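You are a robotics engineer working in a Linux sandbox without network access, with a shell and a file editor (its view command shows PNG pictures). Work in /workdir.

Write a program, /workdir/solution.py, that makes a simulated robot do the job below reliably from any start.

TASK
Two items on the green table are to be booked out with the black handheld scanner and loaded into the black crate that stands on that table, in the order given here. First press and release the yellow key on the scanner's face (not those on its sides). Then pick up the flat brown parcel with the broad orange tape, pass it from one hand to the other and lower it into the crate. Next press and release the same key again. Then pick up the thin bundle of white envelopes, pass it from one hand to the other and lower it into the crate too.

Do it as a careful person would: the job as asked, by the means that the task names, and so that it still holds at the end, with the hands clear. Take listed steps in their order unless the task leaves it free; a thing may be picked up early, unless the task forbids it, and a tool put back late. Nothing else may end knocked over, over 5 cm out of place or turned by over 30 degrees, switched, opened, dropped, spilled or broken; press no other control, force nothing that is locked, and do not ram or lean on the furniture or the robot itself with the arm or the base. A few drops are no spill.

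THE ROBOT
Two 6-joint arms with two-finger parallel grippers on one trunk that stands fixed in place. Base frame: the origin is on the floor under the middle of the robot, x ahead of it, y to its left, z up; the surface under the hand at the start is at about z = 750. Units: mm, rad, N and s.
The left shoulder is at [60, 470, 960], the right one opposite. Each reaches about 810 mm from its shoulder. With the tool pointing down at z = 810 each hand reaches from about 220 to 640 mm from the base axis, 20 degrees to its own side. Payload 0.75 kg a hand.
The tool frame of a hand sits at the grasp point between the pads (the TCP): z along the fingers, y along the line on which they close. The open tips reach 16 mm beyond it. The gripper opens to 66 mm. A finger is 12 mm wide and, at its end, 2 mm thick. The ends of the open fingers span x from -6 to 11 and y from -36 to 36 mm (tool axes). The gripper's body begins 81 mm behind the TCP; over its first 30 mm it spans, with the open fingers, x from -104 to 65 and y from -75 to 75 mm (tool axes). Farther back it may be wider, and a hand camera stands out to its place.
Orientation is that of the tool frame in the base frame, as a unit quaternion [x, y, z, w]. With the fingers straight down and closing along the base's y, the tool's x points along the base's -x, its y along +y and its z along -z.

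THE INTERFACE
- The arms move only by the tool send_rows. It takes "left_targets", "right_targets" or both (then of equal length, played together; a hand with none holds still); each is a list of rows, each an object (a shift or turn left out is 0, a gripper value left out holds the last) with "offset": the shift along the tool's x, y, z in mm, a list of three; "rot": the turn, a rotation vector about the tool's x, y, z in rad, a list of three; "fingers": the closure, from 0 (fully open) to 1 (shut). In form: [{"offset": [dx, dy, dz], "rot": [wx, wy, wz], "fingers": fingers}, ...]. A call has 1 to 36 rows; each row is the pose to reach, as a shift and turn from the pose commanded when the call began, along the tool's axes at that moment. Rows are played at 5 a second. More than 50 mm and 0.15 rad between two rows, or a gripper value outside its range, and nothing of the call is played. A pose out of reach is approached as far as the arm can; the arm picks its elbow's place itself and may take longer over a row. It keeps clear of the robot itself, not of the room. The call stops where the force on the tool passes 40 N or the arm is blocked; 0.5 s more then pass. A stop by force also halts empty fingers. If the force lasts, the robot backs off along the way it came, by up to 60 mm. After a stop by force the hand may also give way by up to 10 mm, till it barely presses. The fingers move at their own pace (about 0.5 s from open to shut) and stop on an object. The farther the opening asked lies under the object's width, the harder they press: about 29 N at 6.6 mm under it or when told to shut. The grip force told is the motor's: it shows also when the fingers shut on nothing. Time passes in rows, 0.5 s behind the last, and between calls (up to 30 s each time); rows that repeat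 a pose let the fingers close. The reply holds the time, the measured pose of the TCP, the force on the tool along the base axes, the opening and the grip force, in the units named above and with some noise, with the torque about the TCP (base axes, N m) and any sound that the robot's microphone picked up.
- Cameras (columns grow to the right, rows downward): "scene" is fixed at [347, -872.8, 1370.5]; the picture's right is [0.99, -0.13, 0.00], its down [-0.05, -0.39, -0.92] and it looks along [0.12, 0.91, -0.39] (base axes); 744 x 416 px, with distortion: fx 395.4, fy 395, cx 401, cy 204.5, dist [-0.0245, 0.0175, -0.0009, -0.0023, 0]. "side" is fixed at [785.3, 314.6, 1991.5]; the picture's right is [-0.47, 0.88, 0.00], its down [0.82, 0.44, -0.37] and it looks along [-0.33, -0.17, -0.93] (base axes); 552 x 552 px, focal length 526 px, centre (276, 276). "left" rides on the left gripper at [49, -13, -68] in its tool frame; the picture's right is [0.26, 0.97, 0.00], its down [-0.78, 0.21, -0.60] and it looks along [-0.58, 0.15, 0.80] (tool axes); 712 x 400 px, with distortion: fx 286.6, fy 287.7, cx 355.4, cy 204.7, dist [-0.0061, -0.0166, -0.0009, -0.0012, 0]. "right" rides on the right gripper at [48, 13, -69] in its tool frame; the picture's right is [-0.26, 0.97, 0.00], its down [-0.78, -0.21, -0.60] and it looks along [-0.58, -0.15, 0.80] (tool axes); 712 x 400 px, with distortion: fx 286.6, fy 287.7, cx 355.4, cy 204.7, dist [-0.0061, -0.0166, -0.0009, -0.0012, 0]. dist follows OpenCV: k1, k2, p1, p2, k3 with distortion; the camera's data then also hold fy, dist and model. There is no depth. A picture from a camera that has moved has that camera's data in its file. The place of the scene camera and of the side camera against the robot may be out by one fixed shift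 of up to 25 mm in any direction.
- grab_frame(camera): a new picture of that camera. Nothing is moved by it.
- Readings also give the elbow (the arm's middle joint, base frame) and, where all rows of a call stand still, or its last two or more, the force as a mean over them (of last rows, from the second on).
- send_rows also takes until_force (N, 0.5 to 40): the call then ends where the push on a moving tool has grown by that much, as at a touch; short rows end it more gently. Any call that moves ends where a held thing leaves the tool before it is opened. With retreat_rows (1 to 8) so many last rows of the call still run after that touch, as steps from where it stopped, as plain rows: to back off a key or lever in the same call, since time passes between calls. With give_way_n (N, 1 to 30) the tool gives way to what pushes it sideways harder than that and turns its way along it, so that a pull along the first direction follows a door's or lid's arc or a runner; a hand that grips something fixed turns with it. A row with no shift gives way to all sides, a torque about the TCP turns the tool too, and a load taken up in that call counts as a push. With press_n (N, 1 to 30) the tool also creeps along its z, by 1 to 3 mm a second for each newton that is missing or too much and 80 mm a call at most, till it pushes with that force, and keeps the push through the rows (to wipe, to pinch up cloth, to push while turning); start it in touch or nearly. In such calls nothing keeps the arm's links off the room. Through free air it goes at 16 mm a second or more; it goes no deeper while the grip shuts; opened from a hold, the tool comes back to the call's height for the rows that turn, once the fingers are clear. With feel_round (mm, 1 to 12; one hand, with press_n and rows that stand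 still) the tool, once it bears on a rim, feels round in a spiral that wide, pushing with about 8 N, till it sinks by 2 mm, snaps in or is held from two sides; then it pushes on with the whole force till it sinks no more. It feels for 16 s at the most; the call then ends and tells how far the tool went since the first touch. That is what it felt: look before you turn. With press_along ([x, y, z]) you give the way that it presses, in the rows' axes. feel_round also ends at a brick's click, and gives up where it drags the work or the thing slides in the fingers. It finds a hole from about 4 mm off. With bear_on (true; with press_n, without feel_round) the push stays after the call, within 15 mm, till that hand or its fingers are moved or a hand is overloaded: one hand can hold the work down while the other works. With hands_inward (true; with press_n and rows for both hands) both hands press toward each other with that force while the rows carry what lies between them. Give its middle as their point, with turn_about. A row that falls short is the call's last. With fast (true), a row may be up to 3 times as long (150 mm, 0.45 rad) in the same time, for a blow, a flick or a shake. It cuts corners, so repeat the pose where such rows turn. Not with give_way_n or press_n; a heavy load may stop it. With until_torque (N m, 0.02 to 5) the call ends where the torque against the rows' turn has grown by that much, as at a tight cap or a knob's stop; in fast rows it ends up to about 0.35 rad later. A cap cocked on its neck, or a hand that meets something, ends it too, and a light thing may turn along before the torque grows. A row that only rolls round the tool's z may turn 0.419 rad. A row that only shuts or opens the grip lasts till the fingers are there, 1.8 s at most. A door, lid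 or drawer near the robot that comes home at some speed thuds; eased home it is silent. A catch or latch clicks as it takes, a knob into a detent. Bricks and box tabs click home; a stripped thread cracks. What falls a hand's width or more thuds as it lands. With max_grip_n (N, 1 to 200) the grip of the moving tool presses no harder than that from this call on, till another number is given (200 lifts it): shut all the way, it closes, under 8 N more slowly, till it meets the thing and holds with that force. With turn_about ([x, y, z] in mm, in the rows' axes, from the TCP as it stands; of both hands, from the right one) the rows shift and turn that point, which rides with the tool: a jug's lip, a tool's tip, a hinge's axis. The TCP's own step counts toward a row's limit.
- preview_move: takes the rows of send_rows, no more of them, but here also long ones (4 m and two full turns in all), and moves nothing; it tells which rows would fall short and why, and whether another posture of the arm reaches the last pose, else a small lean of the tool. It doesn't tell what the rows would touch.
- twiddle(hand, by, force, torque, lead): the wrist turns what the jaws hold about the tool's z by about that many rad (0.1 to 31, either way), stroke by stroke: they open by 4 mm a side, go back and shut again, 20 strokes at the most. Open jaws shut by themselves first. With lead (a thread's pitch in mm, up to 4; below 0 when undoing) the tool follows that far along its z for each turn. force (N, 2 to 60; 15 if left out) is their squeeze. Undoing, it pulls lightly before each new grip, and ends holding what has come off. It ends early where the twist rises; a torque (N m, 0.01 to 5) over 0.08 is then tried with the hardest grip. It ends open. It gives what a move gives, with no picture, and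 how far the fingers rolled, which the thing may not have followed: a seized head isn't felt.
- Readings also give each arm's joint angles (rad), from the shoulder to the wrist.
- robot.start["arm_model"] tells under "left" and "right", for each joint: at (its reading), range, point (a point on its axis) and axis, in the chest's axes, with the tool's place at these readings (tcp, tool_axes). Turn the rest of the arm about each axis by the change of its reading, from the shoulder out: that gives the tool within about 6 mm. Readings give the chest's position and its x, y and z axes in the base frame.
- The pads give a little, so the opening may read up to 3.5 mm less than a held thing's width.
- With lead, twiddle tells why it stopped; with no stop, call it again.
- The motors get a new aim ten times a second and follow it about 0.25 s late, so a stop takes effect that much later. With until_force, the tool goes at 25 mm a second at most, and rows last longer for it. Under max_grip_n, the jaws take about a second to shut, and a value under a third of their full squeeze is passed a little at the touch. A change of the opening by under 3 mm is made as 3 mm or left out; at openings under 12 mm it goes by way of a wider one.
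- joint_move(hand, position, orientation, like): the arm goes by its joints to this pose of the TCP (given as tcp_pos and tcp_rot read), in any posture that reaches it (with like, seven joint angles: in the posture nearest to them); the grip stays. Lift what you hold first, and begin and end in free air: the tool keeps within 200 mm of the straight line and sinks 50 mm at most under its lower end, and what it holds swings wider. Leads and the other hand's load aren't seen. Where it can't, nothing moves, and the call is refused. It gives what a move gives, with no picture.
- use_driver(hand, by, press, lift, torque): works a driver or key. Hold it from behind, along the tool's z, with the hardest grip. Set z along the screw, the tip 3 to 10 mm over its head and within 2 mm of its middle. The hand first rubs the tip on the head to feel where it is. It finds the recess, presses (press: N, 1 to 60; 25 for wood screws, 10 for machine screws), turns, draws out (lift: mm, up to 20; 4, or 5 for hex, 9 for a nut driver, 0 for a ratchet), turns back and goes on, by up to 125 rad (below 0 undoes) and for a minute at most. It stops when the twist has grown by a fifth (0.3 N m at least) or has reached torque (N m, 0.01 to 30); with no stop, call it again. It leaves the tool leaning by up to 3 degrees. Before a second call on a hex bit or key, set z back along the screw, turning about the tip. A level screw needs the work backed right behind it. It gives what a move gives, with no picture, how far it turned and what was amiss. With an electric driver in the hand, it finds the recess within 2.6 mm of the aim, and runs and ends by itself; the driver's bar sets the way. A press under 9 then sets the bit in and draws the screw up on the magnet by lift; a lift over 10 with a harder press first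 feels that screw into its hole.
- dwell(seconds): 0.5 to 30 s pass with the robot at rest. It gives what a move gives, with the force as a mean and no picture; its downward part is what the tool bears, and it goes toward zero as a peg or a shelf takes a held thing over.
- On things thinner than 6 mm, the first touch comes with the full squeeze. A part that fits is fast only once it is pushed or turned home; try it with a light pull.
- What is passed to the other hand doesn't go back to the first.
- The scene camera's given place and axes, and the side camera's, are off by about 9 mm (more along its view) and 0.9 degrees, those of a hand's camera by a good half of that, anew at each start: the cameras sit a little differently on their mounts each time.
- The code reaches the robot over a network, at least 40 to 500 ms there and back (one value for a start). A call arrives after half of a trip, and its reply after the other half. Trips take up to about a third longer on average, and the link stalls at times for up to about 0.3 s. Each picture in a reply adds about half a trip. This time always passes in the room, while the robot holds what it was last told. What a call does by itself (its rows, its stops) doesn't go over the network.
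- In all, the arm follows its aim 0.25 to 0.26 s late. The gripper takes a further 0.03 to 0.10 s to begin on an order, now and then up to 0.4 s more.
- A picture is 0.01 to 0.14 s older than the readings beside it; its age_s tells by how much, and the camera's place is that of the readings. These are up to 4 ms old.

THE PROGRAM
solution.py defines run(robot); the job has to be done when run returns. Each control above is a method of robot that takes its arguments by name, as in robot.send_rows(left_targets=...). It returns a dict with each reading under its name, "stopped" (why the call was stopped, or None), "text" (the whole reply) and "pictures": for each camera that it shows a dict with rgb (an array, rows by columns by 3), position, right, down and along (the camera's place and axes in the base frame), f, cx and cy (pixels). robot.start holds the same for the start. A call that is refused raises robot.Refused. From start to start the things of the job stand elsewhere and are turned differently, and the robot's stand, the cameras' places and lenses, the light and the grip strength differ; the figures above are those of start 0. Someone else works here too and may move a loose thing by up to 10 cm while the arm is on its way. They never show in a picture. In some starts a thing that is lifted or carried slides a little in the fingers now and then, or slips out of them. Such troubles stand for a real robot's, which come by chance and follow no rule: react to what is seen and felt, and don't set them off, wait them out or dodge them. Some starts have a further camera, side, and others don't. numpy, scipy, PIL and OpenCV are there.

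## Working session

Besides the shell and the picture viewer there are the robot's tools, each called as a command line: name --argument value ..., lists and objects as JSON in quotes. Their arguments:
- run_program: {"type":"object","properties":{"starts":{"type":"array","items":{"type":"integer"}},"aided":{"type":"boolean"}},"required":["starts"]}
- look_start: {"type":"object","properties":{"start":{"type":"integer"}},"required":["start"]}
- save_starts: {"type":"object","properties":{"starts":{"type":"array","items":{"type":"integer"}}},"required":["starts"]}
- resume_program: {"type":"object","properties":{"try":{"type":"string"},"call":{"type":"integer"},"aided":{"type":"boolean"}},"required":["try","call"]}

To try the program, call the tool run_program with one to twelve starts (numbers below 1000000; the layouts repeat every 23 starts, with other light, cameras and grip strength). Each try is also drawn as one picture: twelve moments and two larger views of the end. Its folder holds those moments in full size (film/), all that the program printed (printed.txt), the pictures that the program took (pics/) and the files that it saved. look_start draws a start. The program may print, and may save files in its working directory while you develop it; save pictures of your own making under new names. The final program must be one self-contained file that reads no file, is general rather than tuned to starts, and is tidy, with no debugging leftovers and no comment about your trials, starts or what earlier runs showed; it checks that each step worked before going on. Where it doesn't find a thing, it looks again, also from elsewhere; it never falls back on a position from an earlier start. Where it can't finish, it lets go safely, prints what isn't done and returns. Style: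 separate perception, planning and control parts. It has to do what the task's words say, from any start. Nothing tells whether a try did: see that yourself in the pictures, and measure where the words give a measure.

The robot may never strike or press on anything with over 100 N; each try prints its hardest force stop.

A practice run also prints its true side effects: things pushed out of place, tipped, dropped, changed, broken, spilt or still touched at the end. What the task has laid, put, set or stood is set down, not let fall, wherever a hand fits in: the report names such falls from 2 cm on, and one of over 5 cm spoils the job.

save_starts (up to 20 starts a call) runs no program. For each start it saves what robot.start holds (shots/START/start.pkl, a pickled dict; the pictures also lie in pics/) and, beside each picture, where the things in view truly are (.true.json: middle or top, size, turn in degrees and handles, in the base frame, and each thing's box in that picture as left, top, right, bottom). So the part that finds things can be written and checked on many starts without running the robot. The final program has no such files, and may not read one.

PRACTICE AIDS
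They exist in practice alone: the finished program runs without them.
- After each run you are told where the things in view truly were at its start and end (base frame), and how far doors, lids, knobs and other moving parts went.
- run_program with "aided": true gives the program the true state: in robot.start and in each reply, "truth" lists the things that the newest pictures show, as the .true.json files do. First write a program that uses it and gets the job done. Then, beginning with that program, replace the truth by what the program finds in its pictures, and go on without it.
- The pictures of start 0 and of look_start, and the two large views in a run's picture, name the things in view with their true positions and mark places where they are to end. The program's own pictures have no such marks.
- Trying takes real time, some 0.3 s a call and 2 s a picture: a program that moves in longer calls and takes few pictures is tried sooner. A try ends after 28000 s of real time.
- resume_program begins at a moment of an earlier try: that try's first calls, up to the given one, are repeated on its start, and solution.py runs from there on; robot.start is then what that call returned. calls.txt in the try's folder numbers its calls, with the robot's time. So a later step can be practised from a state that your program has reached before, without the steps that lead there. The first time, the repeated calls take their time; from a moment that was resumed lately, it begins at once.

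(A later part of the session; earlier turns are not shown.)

View /tmp/m.png

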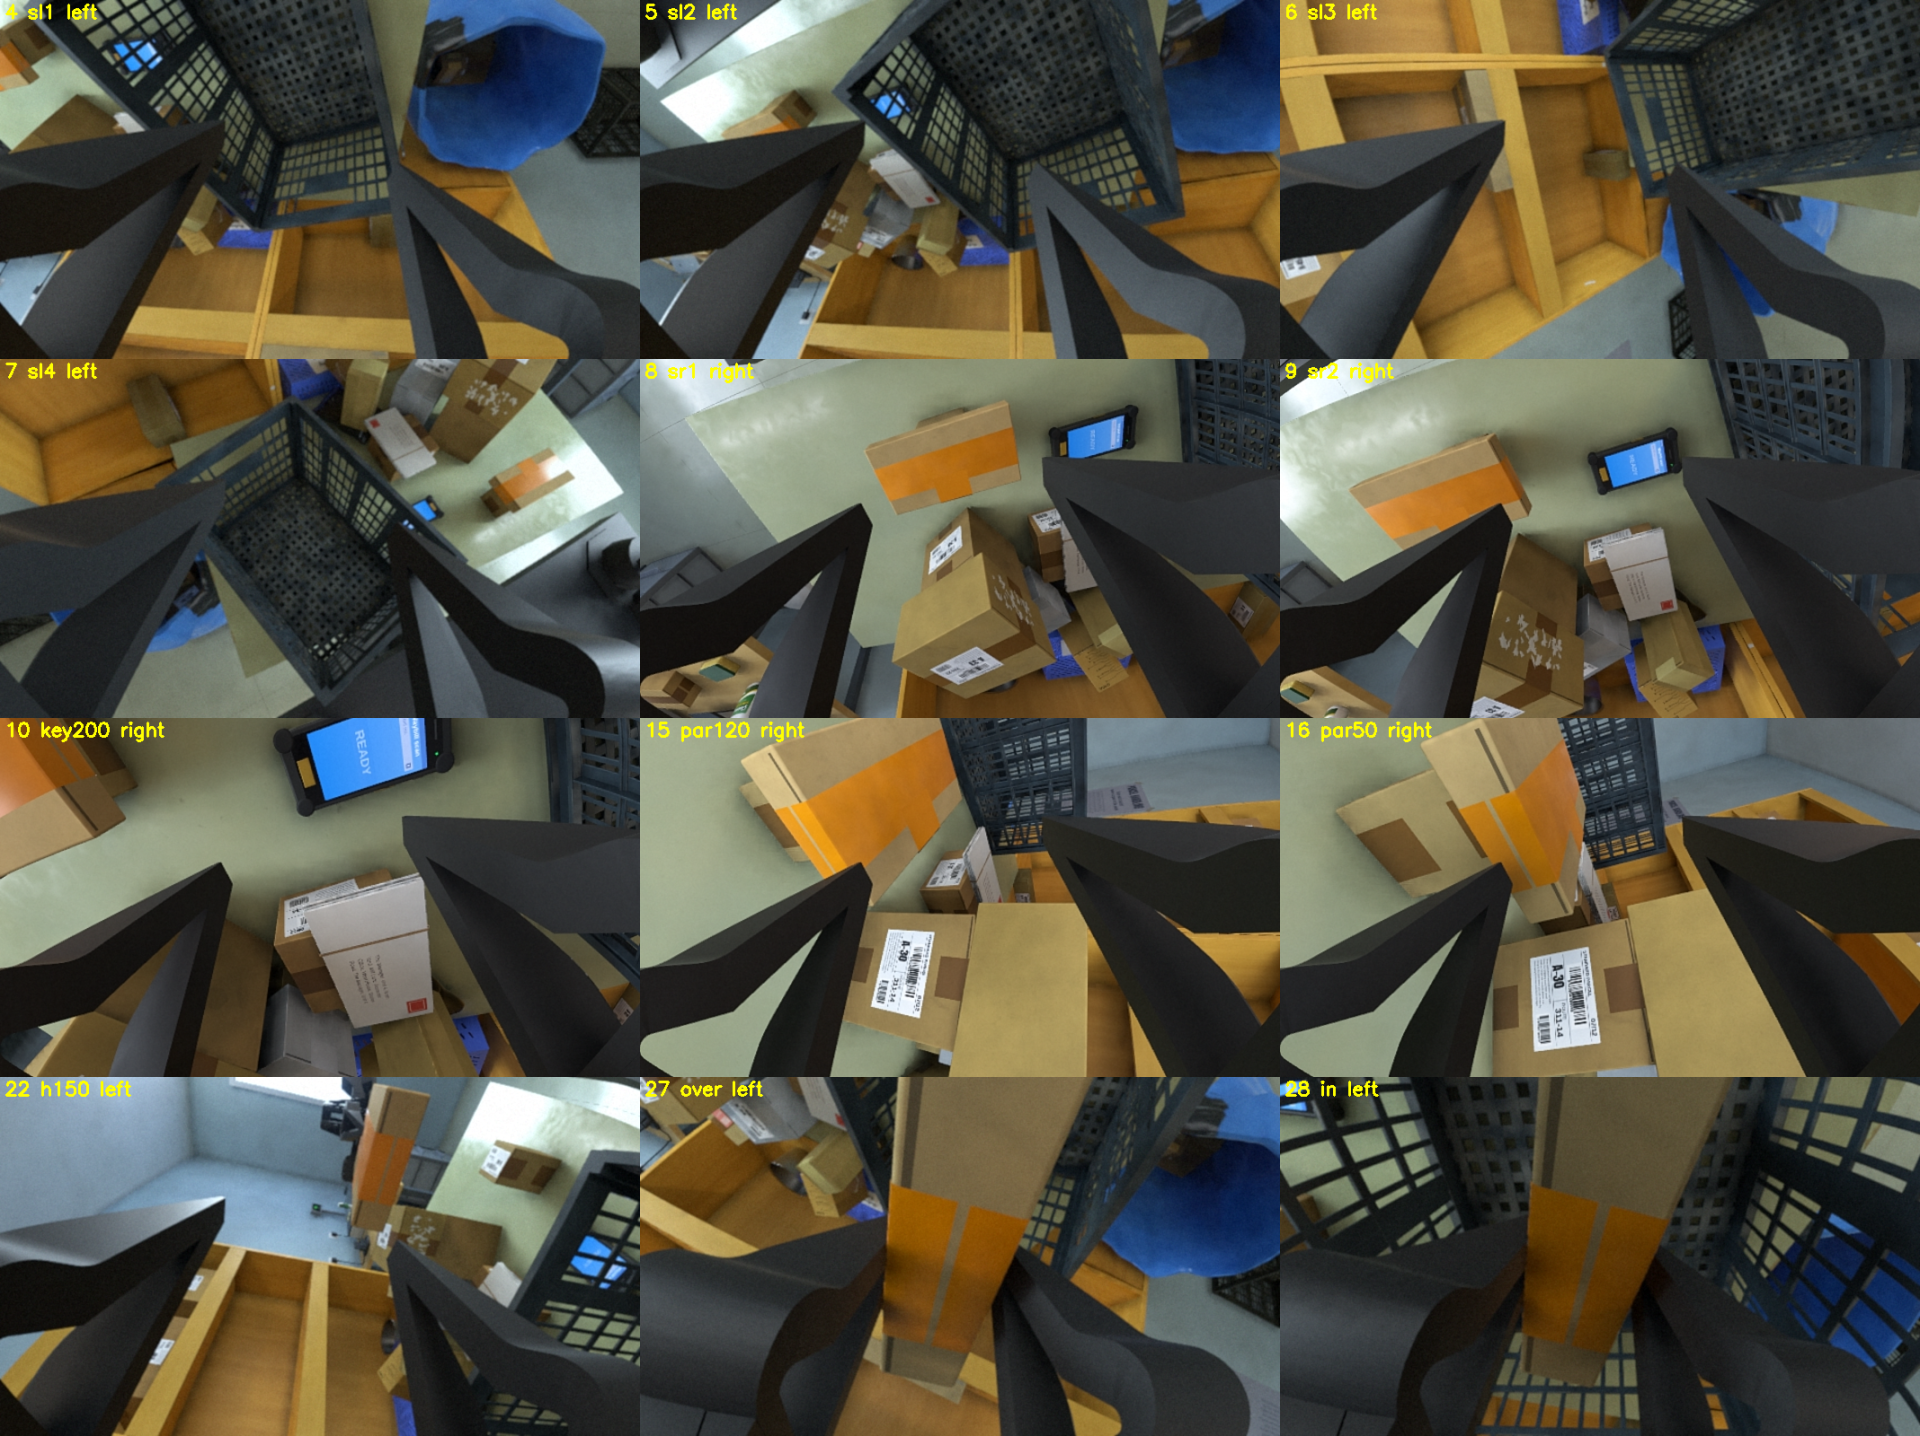

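```bash
mkdir -p /workdir/dev/src; cd /workdir/dev/src; cat > a_geometry.py <<'EOF'
"""Books a parcel and a bundle of envelopes out with a scanner and loads them into a crate.

The right hand presses the key and picks each item up by its overhanging end. The left hand
takes it by the other end, sets its foot on the crate's floor and guides it over.
Lengths are in mm and angles in rad, in the robot's base frame unless noted.
"""
from dataclasses import dataclass, field, replace

import cv2
import numpy as np
from scipy.spatial.transform import Rotation

# ======================================================================================
# Geometry
# ======================================================================================

UP = np.array([0.0, 0.0, 1.0])
TABLE_Z = 750.0


class Trouble(Exception):
    """A step did not work and cannot be put right."""


def unit(v):
    v = np.asarray(v, float)
    return v / np.linalg.norm(v, axis=-1, keepdims=True)


def turn(axis, angle):
    """Rotation matrices about the x (0), y (1) or z (2) axis, for one angle or an array."""
    angle = np.asarray(angle, float)
    i, j = (axis + 1) % 3, (axis + 2) % 3
    m = np.zeros(angle.shape + (3, 3))
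    m[..., axis, axis] = 1.0
    m[..., i, i] = m[..., j, j] = np.cos(angle)
    m[..., j, i] = np.sin(angle)
    m[..., i, j] = -m[..., j, i]
    return m


def from_rotvec(v):
    return Rotation.from_rotvec(v).as_matrix()


def to_rotvec(m):
    return Rotation.from_matrix(m).as_rotvec()


def heading(azimuth):
    return np.stack([np.cos(azimuth), np.sin(azimuth), np.zeros_like(azimuth, float)], -1)


def azimuth_of(v):
    return float(np.arctan2(v[1], v[0]))


def tool_axes(z, y):
    """The orientation with the fingers along z that closes as nearly as it can along y."""
    z = unit(z)
    x = unit(np.cross(y, z))
    return np.stack([x, np.cross(z, x), z], -1)


def flat_hand(azimuth, dip, upper=1.0):
    """Jaws one above the other, pointing along azimuth and dip below the horizontal.

    upper is the sign of the tool's y on the side of the upper finger."""
    dip = np.asarray(dip, float)[..., None]
    return tool_axes(heading(azimuth) * np.cos(dip) - UP * np.sin(dip), upper * UP)


def hanging_hand(azimuth=0.0):
    """Fingers straight down, the hand's camera looking out along azimuth."""
    return turn(2, azimuth) @ np.diag([-1.0, 1.0, -1.0])


@dataclass
class Box:
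    """A cuboid: its middle, its axes (as columns) and its size along them."""
    centre: np.ndarray
    axes: np.ndarray
    size: np.ndarray

    def world(self, points):
        return self.centre + np.asarray(points, float) @ self.axes.T

    def local(self, points):
        return (np.asarray(points, float) - self.centre) @ self.axes

    def distance(self, points):
        """Signed distance of points from the surface, negative inside."""
        out = np.abs(self.local(points)) - self.size / 2
        return np.linalg.norm(np.maximum(out, 0), axis=-1) + np.minimum(out.max(-1), 0)

    @property
    def yaw(self):
        return azimuth_of(self.axes[:, 0])

    @property
    def top(self):
        return self.centre[2] + np.abs(self.axes[2]) @ self.size / 2


def level_box(centre, yaw, size):
    return Box(np.array(centre, float), turn(2, yaw), np.array(size, float))


EOF
cat > b_kinematics.py <<'EOF'
# ======================================================================================
# The arms: kinematics and shape
# ======================================================================================

SHOULDER = {"left": np.array([60.0, 470.0, 960.0]), "right": np.array([60.0, -470.0, 960.0])}
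MIRROR = {"left": -1.0, "right": 1.0}
UPPER_ARM = np.array([59.55, 0.0, 300.0])
FOREARM = 300.0
HAND = 199.7
JOINT_MIN = np.array([-3.054, -1.815, 0.035, -3.054, -1.832, -3.054])
JOINT_MAX = np.array([3.054, 1.221, 3.106, 3.054, 2.199, 3.054])
OPENING = 66.0
TIP = 16.0

# Balls (x, y, z, radius in tool axes) that cover wrist, motor, rail, cameras and open fingers.
HAND_BALLS = np.array([
    [0, 0, -200, 33], [0, 0, -165, 33], [0, 0, -130, 33],
    [0, -42, -92, 30], [0, 0, -92, 30], [0, 42, -92, 30],
    [-80, 0, -122, 30], [-45, 0, -120, 22], [50, 0, -74, 20],
    [0, -48, -55, 20], [0, 48, -55, 20], [0, -41, -22, 13], [0, 41, -22, 13],
    [2, -35, 10, 7], [2, 35, 10, 7]], float)
FOREARM_RADIUS = 26.0


def links(side, q):
    """Elbow, wrist, TCP and the frames of the six links, for joint angles of shape (..., 6)."""
    q = np.asarray(q, float)
    m = MIRROR[side]
    frames = [turn(2, m * q[..., 0])]
    for k, (axis, sign) in enumerate(((1, 1), (1, 1), (2, m), (1, 1), (2, m)), start=1):
        frames.append(frames[-1] @ turn(axis, sign * q[..., k]))
    elbow = SHOULDER[side] + frames[1] @ UPPER_ARM
    wrist = elbow + FOREARM * frames[2][..., 2]
    return elbow, wrist, wrist + HAND * frames[5][..., 2], frames


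def forward(side, q):
    _, _, tcp, frames = links(side, q)
    return tcp, frames[5]


def inverse(side, tcp, axes, bend=1.0):
    """Joint angles with the elbow up and the wrist bent to the given sign; NaN out of reach."""
    m = MIRROR[side]
    w = tcp - HAND * axes[..., 2] - SHOULDER[side]
    upper = np.linalg.norm(UPPER_ARM)
    lean = np.arctan2(UPPER_ARM[0], UPPER_ARM[2])
    cos_fold = ((w * w).sum(-1) - upper ** 2 - FOREARM ** 2) / (2 * upper * FOREARM)
    fold = np.arccos(np.where(np.abs(cos_fold) < 1, cos_fold, np.nan))
    waist = np.arctan2(w[..., 1], w[..., 0])
    rise = np.arctan2(np.hypot(w[..., 0], w[..., 1]), w[..., 2])
    shoulder = rise - lean - np.arctan2(FOREARM * np.sin(fold), upper + FOREARM * np.cos(fold))
    rest = np.swapaxes(turn(2, waist) @ turn(1, shoulder + fold + lean), -1, -2) @ axes
    q = np.stack([m * waist, shoulder, fold + lean,
                  m * np.arctan2(bend * rest[..., 1, 2], bend * rest[..., 0, 2]),
                  bend * np.arccos(np.clip(rest[..., 2, 2], -1, 1)),
                  m * np.arctan2(bend * rest[..., 2, 1], -bend * rest[..., 2, 0])], -1)
    return np.where((joint_room(q) > 0)[..., None], q, np.nan)


def joint_room(q):
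    """How far the joint nearest to an end of its range is from it."""
    return np.minimum(q - JOINT_MIN, JOINT_MAX - q).min(-1)


def nearest_posture(side, tcp, axes, like):
    """The joint angles for a pose that are nearest to like, or None."""
    options = [q for q in (inverse(side, tcp, axes, bend) for bend in (1.0, -1.0))
               if not np.isnan(q[0])]
    return min(options, key=lambda q: np.abs(q - like).sum(), default=None)


def arm_balls(side, q, load=None):
    """Centres (..., n, 3) and radii (n) of balls that cover forearm, hand and load."""
    elbow, wrist, tcp, frames = links(side, q)
    tool = HAND_BALLS if load is None else np.vstack([HAND_BALLS, load])
    share = np.linspace(0.0, 0.92, 13)[:, None]
    forearm = elbow[..., None, :] * (1 - share) + wrist[..., None, :] * share
    hand = tcp[..., None, :] + tool[:, :3] @ np.swapaxes(frames[5], -1, -2)
    return (np.concatenate([forearm, hand], -2),
            np.concatenate([np.full(len(share), FOREARM_RADIUS), tool[:, 3]]))


def gravity_torque(side, q):
    """The torque (N m) that the arm's own weight puts on each joint."""
    elbow, wrist, tcp, frames = links(side, q)
    m = MIRROR[side]
    along = frames[2][:, 2]
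    masses = [(0.79, SHOULDER[side] + frames[1] @ [20, 0, 226], 1), (0.32, elbow + 106 * along, 2),
              (0.41, elbow + 251 * along, 3), (0.115, wrist + 47 * frames[5][:, 2], 4),
              (0.6, tcp + frames[5] @ [-15, 0, -95], 5)]
    joints = [(m * UP, SHOULDER[side]), (frames[0][:, 1], SHOULDER[side]), (frames[0][:, 1], elbow),
              (m * along, elbow), (frames[3][:, 1], wrist), (m * frames[5][:, 2], wrist)]
    return np.array([sum(axis @ np.cross(place - origin, -9.81e-3 * mass * UP)
                         for mass, place, link in masses if link >= joint)
                     for joint, (axis, origin) in enumerate(joints)])


EOF
cat > d_planning.py <<'EOF'
# ======================================================================================
# Planning
# ======================================================================================

CRATE_WALL = 14.0
CRATE_FLOOR = 6.0
RIM_MARGIN = 24.0
ROUTE_MARGIN = 40.0
LEAST_BEND = 0.35


def crate_walls(crate):
    length, width, height = crate.size
    walls = []
    for sign in (-1, 1):
        walls.append(Box(crate.world([sign * (length - CRATE_WALL) / 2, 0, 0]), crate.axes,
                         np.array([CRATE_WALL, width, height])))
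        walls.append(Box(crate.world([0, sign * (width - CRATE_WALL) / 2, 0]), crate.axes,
                         np.array([length, CRATE_WALL, height])))
    return walls


def crate_floor(crate):
    return crate.centre[2] - crate.size[2] / 2 + CRATE_FLOOR


def room_in_crate(crate, points):
    """How far points are inside the crate's walls, seen from above."""
    return (crate.size[:2] / 2 - CRATE_WALL - np.abs(crate.local(points)[..., :2])).min(-1)


def load_balls(size, depth):
    """Balls, in tool axes, that cover an item which is held depth deep by one end."""
    length, width, thickness = size
    radius = thickness / 2 + 3
    return np.array([[x, 0.0, z, radius]
                     for x in np.linspace(-1, 1, 3) * (width / 2 - thickness / 2 + 3)
                     for z in np.linspace(30, length - depth - thickness / 2 + 3, 5)])


def clearance(side, q, obstacles, load=None):
    """The least gap between the arm, with its load, and the obstacles; -99 for no posture."""
    centres, radii = arm_balls(side, q, load)
    gap = np.min([box.distance(centres) for box in obstacles], 0) - radii
    return np.nan_to_num(gap.min(-1), nan=-99.0)


def joint_path(corners, step=0.1):
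    """Postures at most step apart along straight joint-space legs, without the first corner."""
    path = []
    for a, b in zip(corners, corners[1:]):
        count = max(1, int(np.ceil(np.abs(b - a).max() / step)))
        path += list(np.linspace(a, b, count + 1)[1:])
    return path


def straight_path(side, q, tcp, axes, step=25.0):
    """Postures that take the tool from posture q straight to a pose, or None."""
    start, start_axes = forward(side, q)
    shift, swing = tcp - start, to_rotvec(start_axes.T @ axes)
    count = int(max(1, np.ceil(np.linalg.norm(shift) / step), np.ceil(np.linalg.norm(swing) / 0.1)))
    path = []
    for share in np.linspace(0, 1, count + 1)[1:]:
        ahead = nearest_posture(side, start + share * shift, start_axes @ from_rotvec(share * swing), q)
        if ahead is None or np.abs(ahead - q).max() > 0.6:
            return None
        path.append(ahead)
        q = ahead
    return path


def plan_route(side, corners, obstacles, load=None):
    """Bends a joint-space route, ends fixed, away from the obstacles by a cross-entropy search.

    Returns its corners and its least clearance."""
    corners = np.array(corners)
    share = np.linspace(0, 1, 15)[1:, None]

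    def postures(routes):
        legs = routes[:, :-1, None] * (1 - share) + routes[:, 1:, None] * share
        return legs.reshape(len(routes), -1, 6)

    def cost(routes):
        q = postures(routes)
        tight = np.maximum(ROUTE_MARGIN - clearance(side, q, obstacles, load), 0)
        cramped = np.maximum(0.1 - joint_room(q), 0) + np.maximum(LEAST_BEND - q[..., 4], 0)
        length = (np.diff(routes, axis=1) ** 2).sum((1, 2))
        return (tight ** 3).sum(1) / 100 + 3000 * cramped.sum(1) + 20 * length

    random = np.random.default_rng(0)
    mean, spread = corners[1:-1], np.tile([0.12, 0.12, 0.15, 0.3, 0.25, 0.3], (len(corners) - 2, 1))
    best = corners
    for _ in range(12):
        routes = np.tile(best, (60, 1, 1))
        routes[1:, 1:-1] = mean + spread * random.standard_normal(routes[1:, 1:-1].shape)
        elite = routes[np.argsort(cost(routes))[:10]]
        best, mean = elite[0], elite[:, 1:-1].mean(0)
        spread = 0.5 * spread + 0.5 * elite[:, 1:-1].std(0)
    return list(best), clearance(side, np.array(joint_path(best, 0.03)), obstacles, load).min()


@dataclass
class SetDown:
    """How the left hand sets an item's foot on the crate's floor and guides it over."""
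    route: list
    touch: tuple
    finish: tuple
    clear: tuple
    resting: Box


def set_down_poses(foot, azimuth, height, size, depth, upper):
    """The poses at which the foot touches and at which the lower fingertip, height above the
    floor, lets go of the other end."""
    length, _, thickness = size
    ahead = heading(azimuth)
    slope = np.arcsin(height / length)
    first = flat_hand(azimuth, np.radians(55), upper)
    last = flat_hand(azimuth, slope + np.radians(48), upper)
    touch = foot - (length - depth) * first[..., 2] + upper * thickness / 2 * first[..., 1]
    tip = foot - (length * np.cos(slope) + 12) * ahead + height * UP
    return (touch, first), (tip - TIP * last[..., 2] + upper * OPENING / 2 * last[..., 1], last)


def set_down_options(crate, size, depth, contents):
    """Ways to set an item down, best first: (foot, azimuth, height of letting go, upper)."""
    length, width, thickness = size
    walls = crate_walls(crate)
    half = crate.size[:2] / 2
    grid = np.stack(np.meshgrid(np.arange(-half[0], half[0], 16.0), np.arange(-half[1], half[1], 16.0),
                                np.radians(np.arange(0, 360, 10.0))), -1).reshape(-1, 3)
    foot = crate.world(grid * [1, 1, 0])
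    foot[:, 2] = crate_floor(crate)
    azimuth = grid[:, 2] + crate.yaw
    ahead, across = heading(azimuth), heading(azimuth + np.pi / 2)
    room = np.min([room_in_crate(crate, foot + a * ahead + b * across)
                   for a in (thickness, -length) for b in (-width / 2, width / 2)], 0)
    support = np.zeros(len(foot))
    for other in contents:
        gaps = np.array([other.distance((foot + b * across) * [1, 1, 0] + other.centre[2] * UP)
                         for b in np.linspace(-1, 1, 5) * width / 2])
        inside = np.min(other.size[:2] / 2 - np.abs(other.local(foot)[:, :2]), -1)
        support = np.where(inside > 30, other.top - crate_floor(crate), support)
        room = np.where((inside > 30) | (gaps.min(0) > 30), room, -1)
    keep = room > 22
    foot, azimuth, room, support = foot[keep], azimuth[keep], room[keep], support[keep]
    foot[:, 2] += support
    options = []
    for upper in (-1.0, 1.0):
        touch, _ = set_down_poses(foot, azimuth, 50.0, size, depth, upper)
        gap = posture_quality(inverse("left", *touch), walls)
        waiting = np.flatnonzero(gap > RIM_MARGIN)
        for height in np.arange(12.0, 0.8 * length, 12.0):
            _, finish = set_down_poses(foot[waiting], azimuth[waiting], height, size, depth, upper)
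            q = inverse("left", *finish)
            least = np.minimum(gap[waiting], posture_quality(q, walls))
            done = least > RIM_MARGIN
            if contents:
                done &= clearance("left", q, contents) > 8
            for k, g in zip(waiting[done], least[done]):
                penalty = (height - 2 * min(g, 45) - 0.5 * min(room[k], 50) + support[k]
                           + (25 if upper > 0 else 0))
                options.append((penalty, foot[k], azimuth[k], height, upper))
            waiting = waiting[~done]
    return [option[1:] for option in sorted(options, key=lambda option: option[0])]


def posture_quality(q, obstacles):
    """The left arm's clearance, or -99 where a joint is near its end or the wrist is straight."""
    good = (joint_room(q) > 0.12) & (q[..., 4] > LEAST_BEND + 0.1) & (q[..., 2] > 0.6)
    return np.where(good, clearance("left", q, obstacles), -99.0)


def over_crate(crate, like):
    """A posture of the left arm, wrist high, that points into the crate and is rolled like like."""
    wrist = SHOULDER["left"] + 310 * heading(-like[0]) + 450 * UP
    aim = unit(crate.centre + crate.size[2] / 2 * UP - wrist)
    axes = tool_axes(aim, forward("left", like)[1][:, 1])
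    q = inverse("left", wrist + HAND * aim, axes)
    return q if np.abs(q - like).max() < 2 else np.array([like[0], 0.0, 1.0, 0.0, 1.6, like[5]])


def plan_set_down(start, crate, size, depth, contents, outside):
    """The best way of setting the item down to which a clear route leads from posture start."""
    obstacles = crate_walls(crate) + outside
    load = load_balls(size, depth)
    tried = []
    for foot, azimuth, height, upper in set_down_options(crate, size, depth, contents):
        if any(u == upper and np.cos(a - azimuth) > 0.95 and np.linalg.norm(f - foot) < 50
               for f, a, u in tried):
            continue
        tried.append((foot, azimuth, upper))
        if len(tried) > 12:
            break
        touch, finish = set_down_poses(foot, azimuth, height, size, depth, upper)
        clear = (finish[0] + 45 * UP - 20 * finish[1][:, 2], finish[1])
        above = inverse("left", touch[0] + 45 * UP, touch[1])
        guide = straight_path("left", inverse("left", *touch), *finish)
        leave = guide and straight_path("left", guide[-1], *clear)
        if (np.isnan(above[0]) or not leave
                or clearance("left", np.array(guide + leave), obstacles).min() < RIM_MARGIN - 5):
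            continue
        entry = over_crate(crate, above)
        raised = np.concatenate([[start[0]], entry[1:3], (2 * start[3:] + entry[3:]) / 3])
        route, gap = plan_route("left", [start, raised, entry, above], obstacles, load)
        if gap > RIM_MARGIN - 4:
            resting = level_box(foot - size[0] / 2 * heading(azimuth) + size[2] / 2 * UP, azimuth, size)
            return SetDown(route, touch, finish, clear, resting)
    raise Trouble("there is no clear way into the crate")


EOF
cd ..; cat > tplan.py <<'EOF'
import time,sys,json,glob
exec(''.join(open(f'src/{n}.py').read() for n in ('a_geometry','b_kinematics','d_planning')))
def truth(i):
    th={}
    for f in glob.glob(f'../shots/{i}/pics/*.true.json'):
        for t in json.load(open(f))['things']: th[t['name']]=t
    return th
start=inverse('left',np.array([340,75,1235.]),flat_hand(-np.pi/2,0,-1));print(start)
for i in range(23):
    t=truth(i)['upper black crate'];cr=level_box(t['centre'],np.radians(t['yaw']),t['size']);cont=[];s=f'{i} '
    for size in ((204,108,31),(224,114,14)):
        t0=time.time()
        try:
            p=plan_set_down(start,cr,np.array(size,float),30,cont,[]);cont=[p.resting]
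            q=inverse('left',*p.finish);tip=p.finish[0]+p.finish[1]@[0,33,16]
            gap=clearance('left',np.array(joint_path(p.route,.03)),crate_walls(cr),load_balls(size,30)).min()
            s+=f'| rest {p.resting.centre.round()} az {np.degrees(p.resting.yaw):.0f} up {-np.sign(p.finish[1][2,1]):.0f} tcp_h {p.finish[0][2]-756:.0f} gap {gap:.0f} {clearance("left",q,crate_walls(cr)):.0f} t={time.time()-t0:.1f} '
        except Trouble as e: s+=f'| FAIL {time.time()-t0:.1f} n={len(set_down_options(cr,np.array(size,float),30,cont))}'
    print(s)
EOF
python3 tplan.py
```

```text
[ 0.60904614 -0.05595477  1.71975461  1.63548243  0.96476142 -0.1132337 ]
0 | rest [639. 285. 772.] az -11 up 1 tcp_h 119 gap 42 34 t=0.9 | rest [659. 254. 763.] az -21 up 1 tcp_h 121 gap 42 34 t=0.9 
1 | rest [576. 351. 772.] az -85 up 1 tcp_h 109 gap 43 29 t=0.9 | rest [572. 329. 763.] az -85 up 1 tcp_h 110 gap 40 28 t=0.9 
2 | rest [577. 231. 772.] az 18 up 1 tcp_h 88 gap 41 46 t=0.9 | rest [598. 238. 763.] az 18 up 1 tcp_h 89 gap 23 48 t=0.8 
3 | rest [641. 252. 772.] az -21 up 1 tcp_h 119 gap 44 29 t=0.8 | rest [659. 239. 763.] az -21 up 1 tcp_h 121 gap 50 28 t=0.8 
4 | rest [625. 233. 772.] az -16 up 1 tcp_h 109 gap 48 36 t=0.9 | rest [650. 242. 763.] az -16 up 1 tcp_h 110 gap 39 36 t=0.8 
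5 | rest [590. 141. 772.] az -30 up 1 tcp_h 130 gap 34 24 t=0.8 | rest [621. 128. 763.] az -20 up 1 tcp_h 131 gap 37 26 t=0.8 
6 | rest [550. 259. 772.] az 13 up 1 tcp_h 88 gap 43 49 t=0.7 | rest [436. 282. 763.] az -167 up 1 tcp_h 110 gap 39 38 t=0.6 
7 | rest [565. 266. 772.] az -3 up 1 tcp_h 88 gap 37 45 t=0.6 | rest [468. 288. 763.] az -163 up 1 tcp_h 121 gap 43 43 t=0.6 
8 | rest [583. 333. 772.] az -80 up 1 tcp_h 109 gap 40 30 t=0.7 | rest [569. 297. 763.] az -90 up 1 tcp_h 110 gap 39 29 t=0.9 
9 | rest [600. 314. 772.] az 1 up 1 tcp_h 99 gap 38 37 t=0.7 | rest [622. 298. 763.] az 1 up 1 tcp_h 100 gap 39 37 t=0.6 
10 | rest [623. 273. 772.] az 11 up 1 tcp_h 109 gap 44 37 t=0.7 | rest [644. 266. 763.] az 11 up 1 tcp_h 110 gap 35 35 t=0.8 
11 | rest [638. 235. 772.] az -18 up 1 tcp_h 119 gap 40 27 t=0.8 | rest [656. 223. 763.] az -18 up 1 tcp_h 121 gap 42 26 t=0.8 
12 | rest [583. 240. 772.] az 18 up 1 tcp_h 88 gap 42 46 t=0.9 | rest [543. 227. 794.] az 18 up 1 tcp_h 131 gap 46 43 t=0.8 
13 | rest [652. 264. 772.] az -18 up -1 tcp_h 119 gap 40 28 t=0.8 | rest [681. 274. 763.] az -8 up -1 tcp_h 121 gap 43 27 t=0.8 
14 | rest [522. 229. 772.] az 16 up 1 tcp_h 99 gap 43 44 t=0.8 | rest [546. 240. 763.] az 16 up 1 tcp_h 100 gap 35 46 t=0.7 
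15 | rest [623. 343. 772.] az -22 up 1 tcp_h 109 gap 48 39 t=0.8 | rest [647. 299. 763.] az -22 up 1 tcp_h 100 gap 37 30 t=0.9 
16 | rest [602. 339. 772.] az -73 up 1 tcp_h 119 gap 49 35 t=0.9 | rest [624. 322. 763.] az -73 up 1 tcp_h 121 gap 38 33 t=0.8 
17 | rest [554. 282. 772.] az 22 up 1 tcp_h 99 gap 41 42 t=0.9 | rest [576. 296. 763.] az 22 up 1 tcp_h 100 gap 35 44 t=0.9 
18 | rest [551. 296. 772.] az -93 up 1 tcp_h 109 gap 41 31 t=0.8 | rest [560. 271. 763.] az -93 up 1 tcp_h 110 gap 38 29 t=0.7 
19 | rest [635. 329. 772.] az 21 up 1 tcp_h 109 gap 39 37 t=0.7 | rest [657. 331. 763.] az 21 up 1 tcp_h 110 gap 41 36 t=0.6 
20 | rest [548. 194. 772.] az 17 up 1 tcp_h 99 gap 41 43 t=0.7 | rest [577. 131. 763.] az -3 up 1 tcp_h 89 gap 23 30 t=0.6 
21 | rest [632. 331. 772.] az -17 up 1 tcp_h 109 gap 45 37 t=0.6 | rest [672. 357. 763.] az -7 up 1 tcp_h 100 gap 37 27 t=0.6 
22 | rest [614. 320. 772.] az -69 up 1 tcp_h 109 gap 41 35 t=0.6 | rest [636. 305. 763.] az -69 up 1 tcp_h 110 gap 37 33 t=0.6 
```

```bash
cd /workdir; ls; ls dev dev/src runs; cat dev/src/a_geometry.py dev/src/b_kinematics.py
```

```text
dev
pics
runs
shots
solution.py
start0
dev:
feas.py
feas2.py
kin.py
mock.py
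mont.py
p1.py
p2.py
p3.py
p4.py
proto_base.py
showlog.py
src
tplan.py
vis.py

dev/src:
a_geometry.py
b_kinematics.py
d_planning.py

runs:
003_start0
004_start0
005_start6
006_start6
007_start6
008_start6
009_start6
010_start6
011_start6
012_start6
"""Books a parcel and a bundle of envelopes out with a scanner and loads them into a crate.

The right hand presses the key and picks each item up by its overhanging end. The left hand
takes it by the other end, sets its foot on the crate's floor and guides it over.
Lengths are in mm and angles in rad, in the robot's base frame unless noted.
"""
from dataclasses import dataclass, field, replace

import cv2
import numpy as np
from scipy.spatial.transform import Rotation

# ======================================================================================
# Geometry
# ======================================================================================

UP = np.array([0.0, 0.0, 1.0])
TABLE_Z = 750.0


class Trouble(Exception):
    """A step did not work and cannot be put right."""


def unit(v):
    v = np.asarray(v, float)
    return v / np.linalg.norm(v, axis=-1, keepdims=True)


def turn(axis, angle):
    """Rotation matrices about the x (0), y (1) or z (2) axis, for one angle or an array."""
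    angle = np.asarray(angle, float)
    i, j = (axis + 1) % 3, (axis + 2) % 3
    m = np.zeros(angle.shape + (3, 3))
    m[..., axis, axis] = 1.0
    m[..., i, i] = m[..., j, j] = np.cos(angle)
    m[..., j, i] = np.sin(angle)
    m[..., i, j] = -m[..., j, i]
    return m


def from_rotvec(v):
    return Rotation.from_rotvec(v).as_matrix()


def to_rotvec(m):
    return Rotation.from_matrix(m).as_rotvec()


def heading(azimuth):
    return np.stack([np.cos(azimuth), np.sin(azimuth), np.zeros_like(azimuth, float)], -1)


def azimuth_of(v):
    return float(np.arctan2(v[1], v[0]))


def tool_axes(z, y):
    """The orientation with the fingers along z that closes as nearly as it can along y."""
    z = unit(z)
    x = unit(np.cross(y, z))
    return np.stack([x, np.cross(z, x), z], -1)


def flat_hand(azimuth, dip, upper=1.0):
    """Jaws one above the other, pointing along azimuth and dip below the horizontal.

    upper is the sign of the tool's y on the side of the upper finger."""
    dip = np.asarray(dip, float)[..., None]
    return tool_axes(heading(azimuth) * np.cos(dip) - UP * np.sin(dip), upper * UP)


def hanging_hand(azimuth=0.0):
    """Fingers straight down, the hand's camera looking out along azimuth."""
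    return turn(2, azimuth) @ np.diag([-1.0, 1.0, -1.0])


@dataclass
class Box:
    """A cuboid: its middle, its axes (as columns) and its size along them."""
    centre: np.ndarray
    axes: np.ndarray
    size: np.ndarray

    def world(self, points):
        return self.centre + np.asarray(points, float) @ self.axes.T

    def local(self, points):
        return (np.asarray(points, float) - self.centre) @ self.axes

    def distance(self, points):
        """Signed distance of points from the surface, negative inside."""
        out = np.abs(self.local(points)) - self.size / 2
        return np.linalg.norm(np.maximum(out, 0), axis=-1) + np.minimum(out.max(-1), 0)

    @property
    def yaw(self):
        return azimuth_of(self.axes[:, 0])

    @property
    def top(self):
        return self.centre[2] + np.abs(self.axes[2]) @ self.size / 2


def level_box(centre, yaw, size):
    return Box(np.array(centre, float), turn(2, yaw), np.array(size, float))


# ======================================================================================
# The arms: kinematics and shape
# ======================================================================================

SHOULDER = {"left": np.array([60.0, 470.0, 960.0]), "right": np.array([60.0, -470.0, 960.0])}
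MIRROR = {"left": -1.0, "right": 1.0}
UPPER_ARM = np.array([59.55, 0.0, 300.0])
FOREARM = 300.0
HAND = 199.7
JOINT_MIN = np.array([-3.054, -1.815, 0.035, -3.054, -1.832, -3.054])
JOINT_MAX = np.array([3.054, 1.221, 3.106, 3.054, 2.199, 3.054])
OPENING = 66.0
TIP = 16.0

# Balls (x, y, z, radius in tool axes) that cover wrist, motor, rail, cameras and open fingers.
HAND_BALLS = np.array([
    [0, 0, -200, 33], [0, 0, -165, 33], [0, 0, -130, 33],
    [0, -42, -92, 30], [0, 0, -92, 30], [0, 42, -92, 30],
    [-80, 0, -122, 30], [-45, 0, -120, 22], [50, 0, -74, 20],
    [0, -48, -55, 20], [0, 48, -55, 20], [0, -41, -22, 13], [0, 41, -22, 13],
    [2, -35, 10, 7], [2, 35, 10, 7]], float)
FOREARM_RADIUS = 26.0


def links(side, q):
    """Elbow, wrist, TCP and the frames of the six links, for joint angles of shape (..., 6)."""
    q = np.asarray(q, float)
    m = MIRROR[side]
    frames = [turn(2, m * q[..., 0])]
    for k, (axis, sign) in enumerate(((1, 1), (1, 1), (2, m), (1, 1), (2, m)), start=1):
        frames.append(frames[-1] @ turn(axis, sign * q[..., k]))
    elbow = SHOULDER[side] + frames[1] @ UPPER_ARM
    wrist = elbow + FOREARM * frames[2][..., 2]
    return elbow, wrist, wrist + HAND * frames[5][..., 2], frames


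def forward(side, q):
    _, _, tcp, frames = links(side, q)
    return tcp, frames[5]


def inverse(side, tcp, axes, bend=1.0):
    """Joint angles with the elbow up and the wrist bent to the given sign; NaN out of reach."""
    m = MIRROR[side]
    w = tcp - HAND * axes[..., 2] - SHOULDER[side]
    upper = np.linalg.norm(UPPER_ARM)
    lean = np.arctan2(UPPER_ARM[0], UPPER_ARM[2])
    cos_fold = ((w * w).sum(-1) - upper ** 2 - FOREARM ** 2) / (2 * upper * FOREARM)
    fold = np.arccos(np.where(np.abs(cos_fold) < 1, cos_fold, np.nan))
    waist = np.arctan2(w[..., 1], w[..., 0])
    rise = np.arctan2(np.hypot(w[..., 0], w[..., 1]), w[..., 2])
    shoulder = rise - lean - np.arctan2(FOREARM * np.sin(fold), upper + FOREARM * np.cos(fold))
    rest = np.swapaxes(turn(2, waist) @ turn(1, shoulder + fold + lean), -1, -2) @ axes
    q = np.stack([m * waist, shoulder, fold + lean,
                  m * np.arctan2(bend * rest[..., 1, 2], bend * rest[..., 0, 2]),
                  bend * np.arccos(np.clip(rest[..., 2, 2], -1, 1)),
                  m * np.arctan2(bend * rest[..., 2, 1], -bend * rest[..., 2, 0])], -1)
    return np.where((joint_room(q) > 0)[..., None], q, np.nan)


def joint_room(q):
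    """How far the joint nearest to an end of its range is from it."""
    return np.minimum(q - JOINT_MIN, JOINT_MAX - q).min(-1)


def nearest_posture(side, tcp, axes, like):
    """The joint angles for a pose that are nearest to like, or None."""
    options = [q for q in (inverse(side, tcp, axes, bend) for bend in (1.0, -1.0))
               if not np.isnan(q[0])]
    return min(options, key=lambda q: np.abs(q - like).sum(), default=None)


def arm_balls(side, q, load=None):
    """Centres (..., n, 3) and radii (n) of balls that cover forearm, hand and load."""
    elbow, wrist, tcp, frames = links(side, q)
    tool = HAND_BALLS if load is None else np.vstack([HAND_BALLS, load])
    share = np.linspace(0.0, 0.92, 13)[:, None]
    forearm = elbow[..., None, :] * (1 - share) + wrist[..., None, :] * share
    hand = tcp[..., None, :] + tool[:, :3] @ np.swapaxes(frames[5], -1, -2)
    return (np.concatenate([forearm, hand], -2),
            np.concatenate([np.full(len(share), FOREARM_RADIUS), tool[:, 3]]))


def gravity_torque(side, q):
    """The torque (N m) that the arm's own weight puts on each joint."""
    elbow, wrist, tcp, frames = links(side, q)
    m = MIRROR[side]
    along = frames[2][:, 2]
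    masses = [(0.79, SHOULDER[side] + frames[1] @ [20, 0, 226], 1), (0.32, elbow + 106 * along, 2),
              (0.41, elbow + 251 * along, 3), (0.115, wrist + 47 * frames[5][:, 2], 4),
              (0.6, tcp + frames[5] @ [-15, 0, -95], 5)]
    joints = [(m * UP, SHOULDER[side]), (frames[0][:, 1], SHOULDER[side]), (frames[0][:, 1], elbow),
              (m * along, elbow), (frames[3][:, 1], wrist), (m * frames[5][:, 2], wrist)]
    return np.array([sum(axis @ np.cross(place - origin, -9.81e-3 * mass * UP)
                         for mass, place, link in masses if link >= joint)
                     for joint, (axis, origin) in enumerate(joints)])
```

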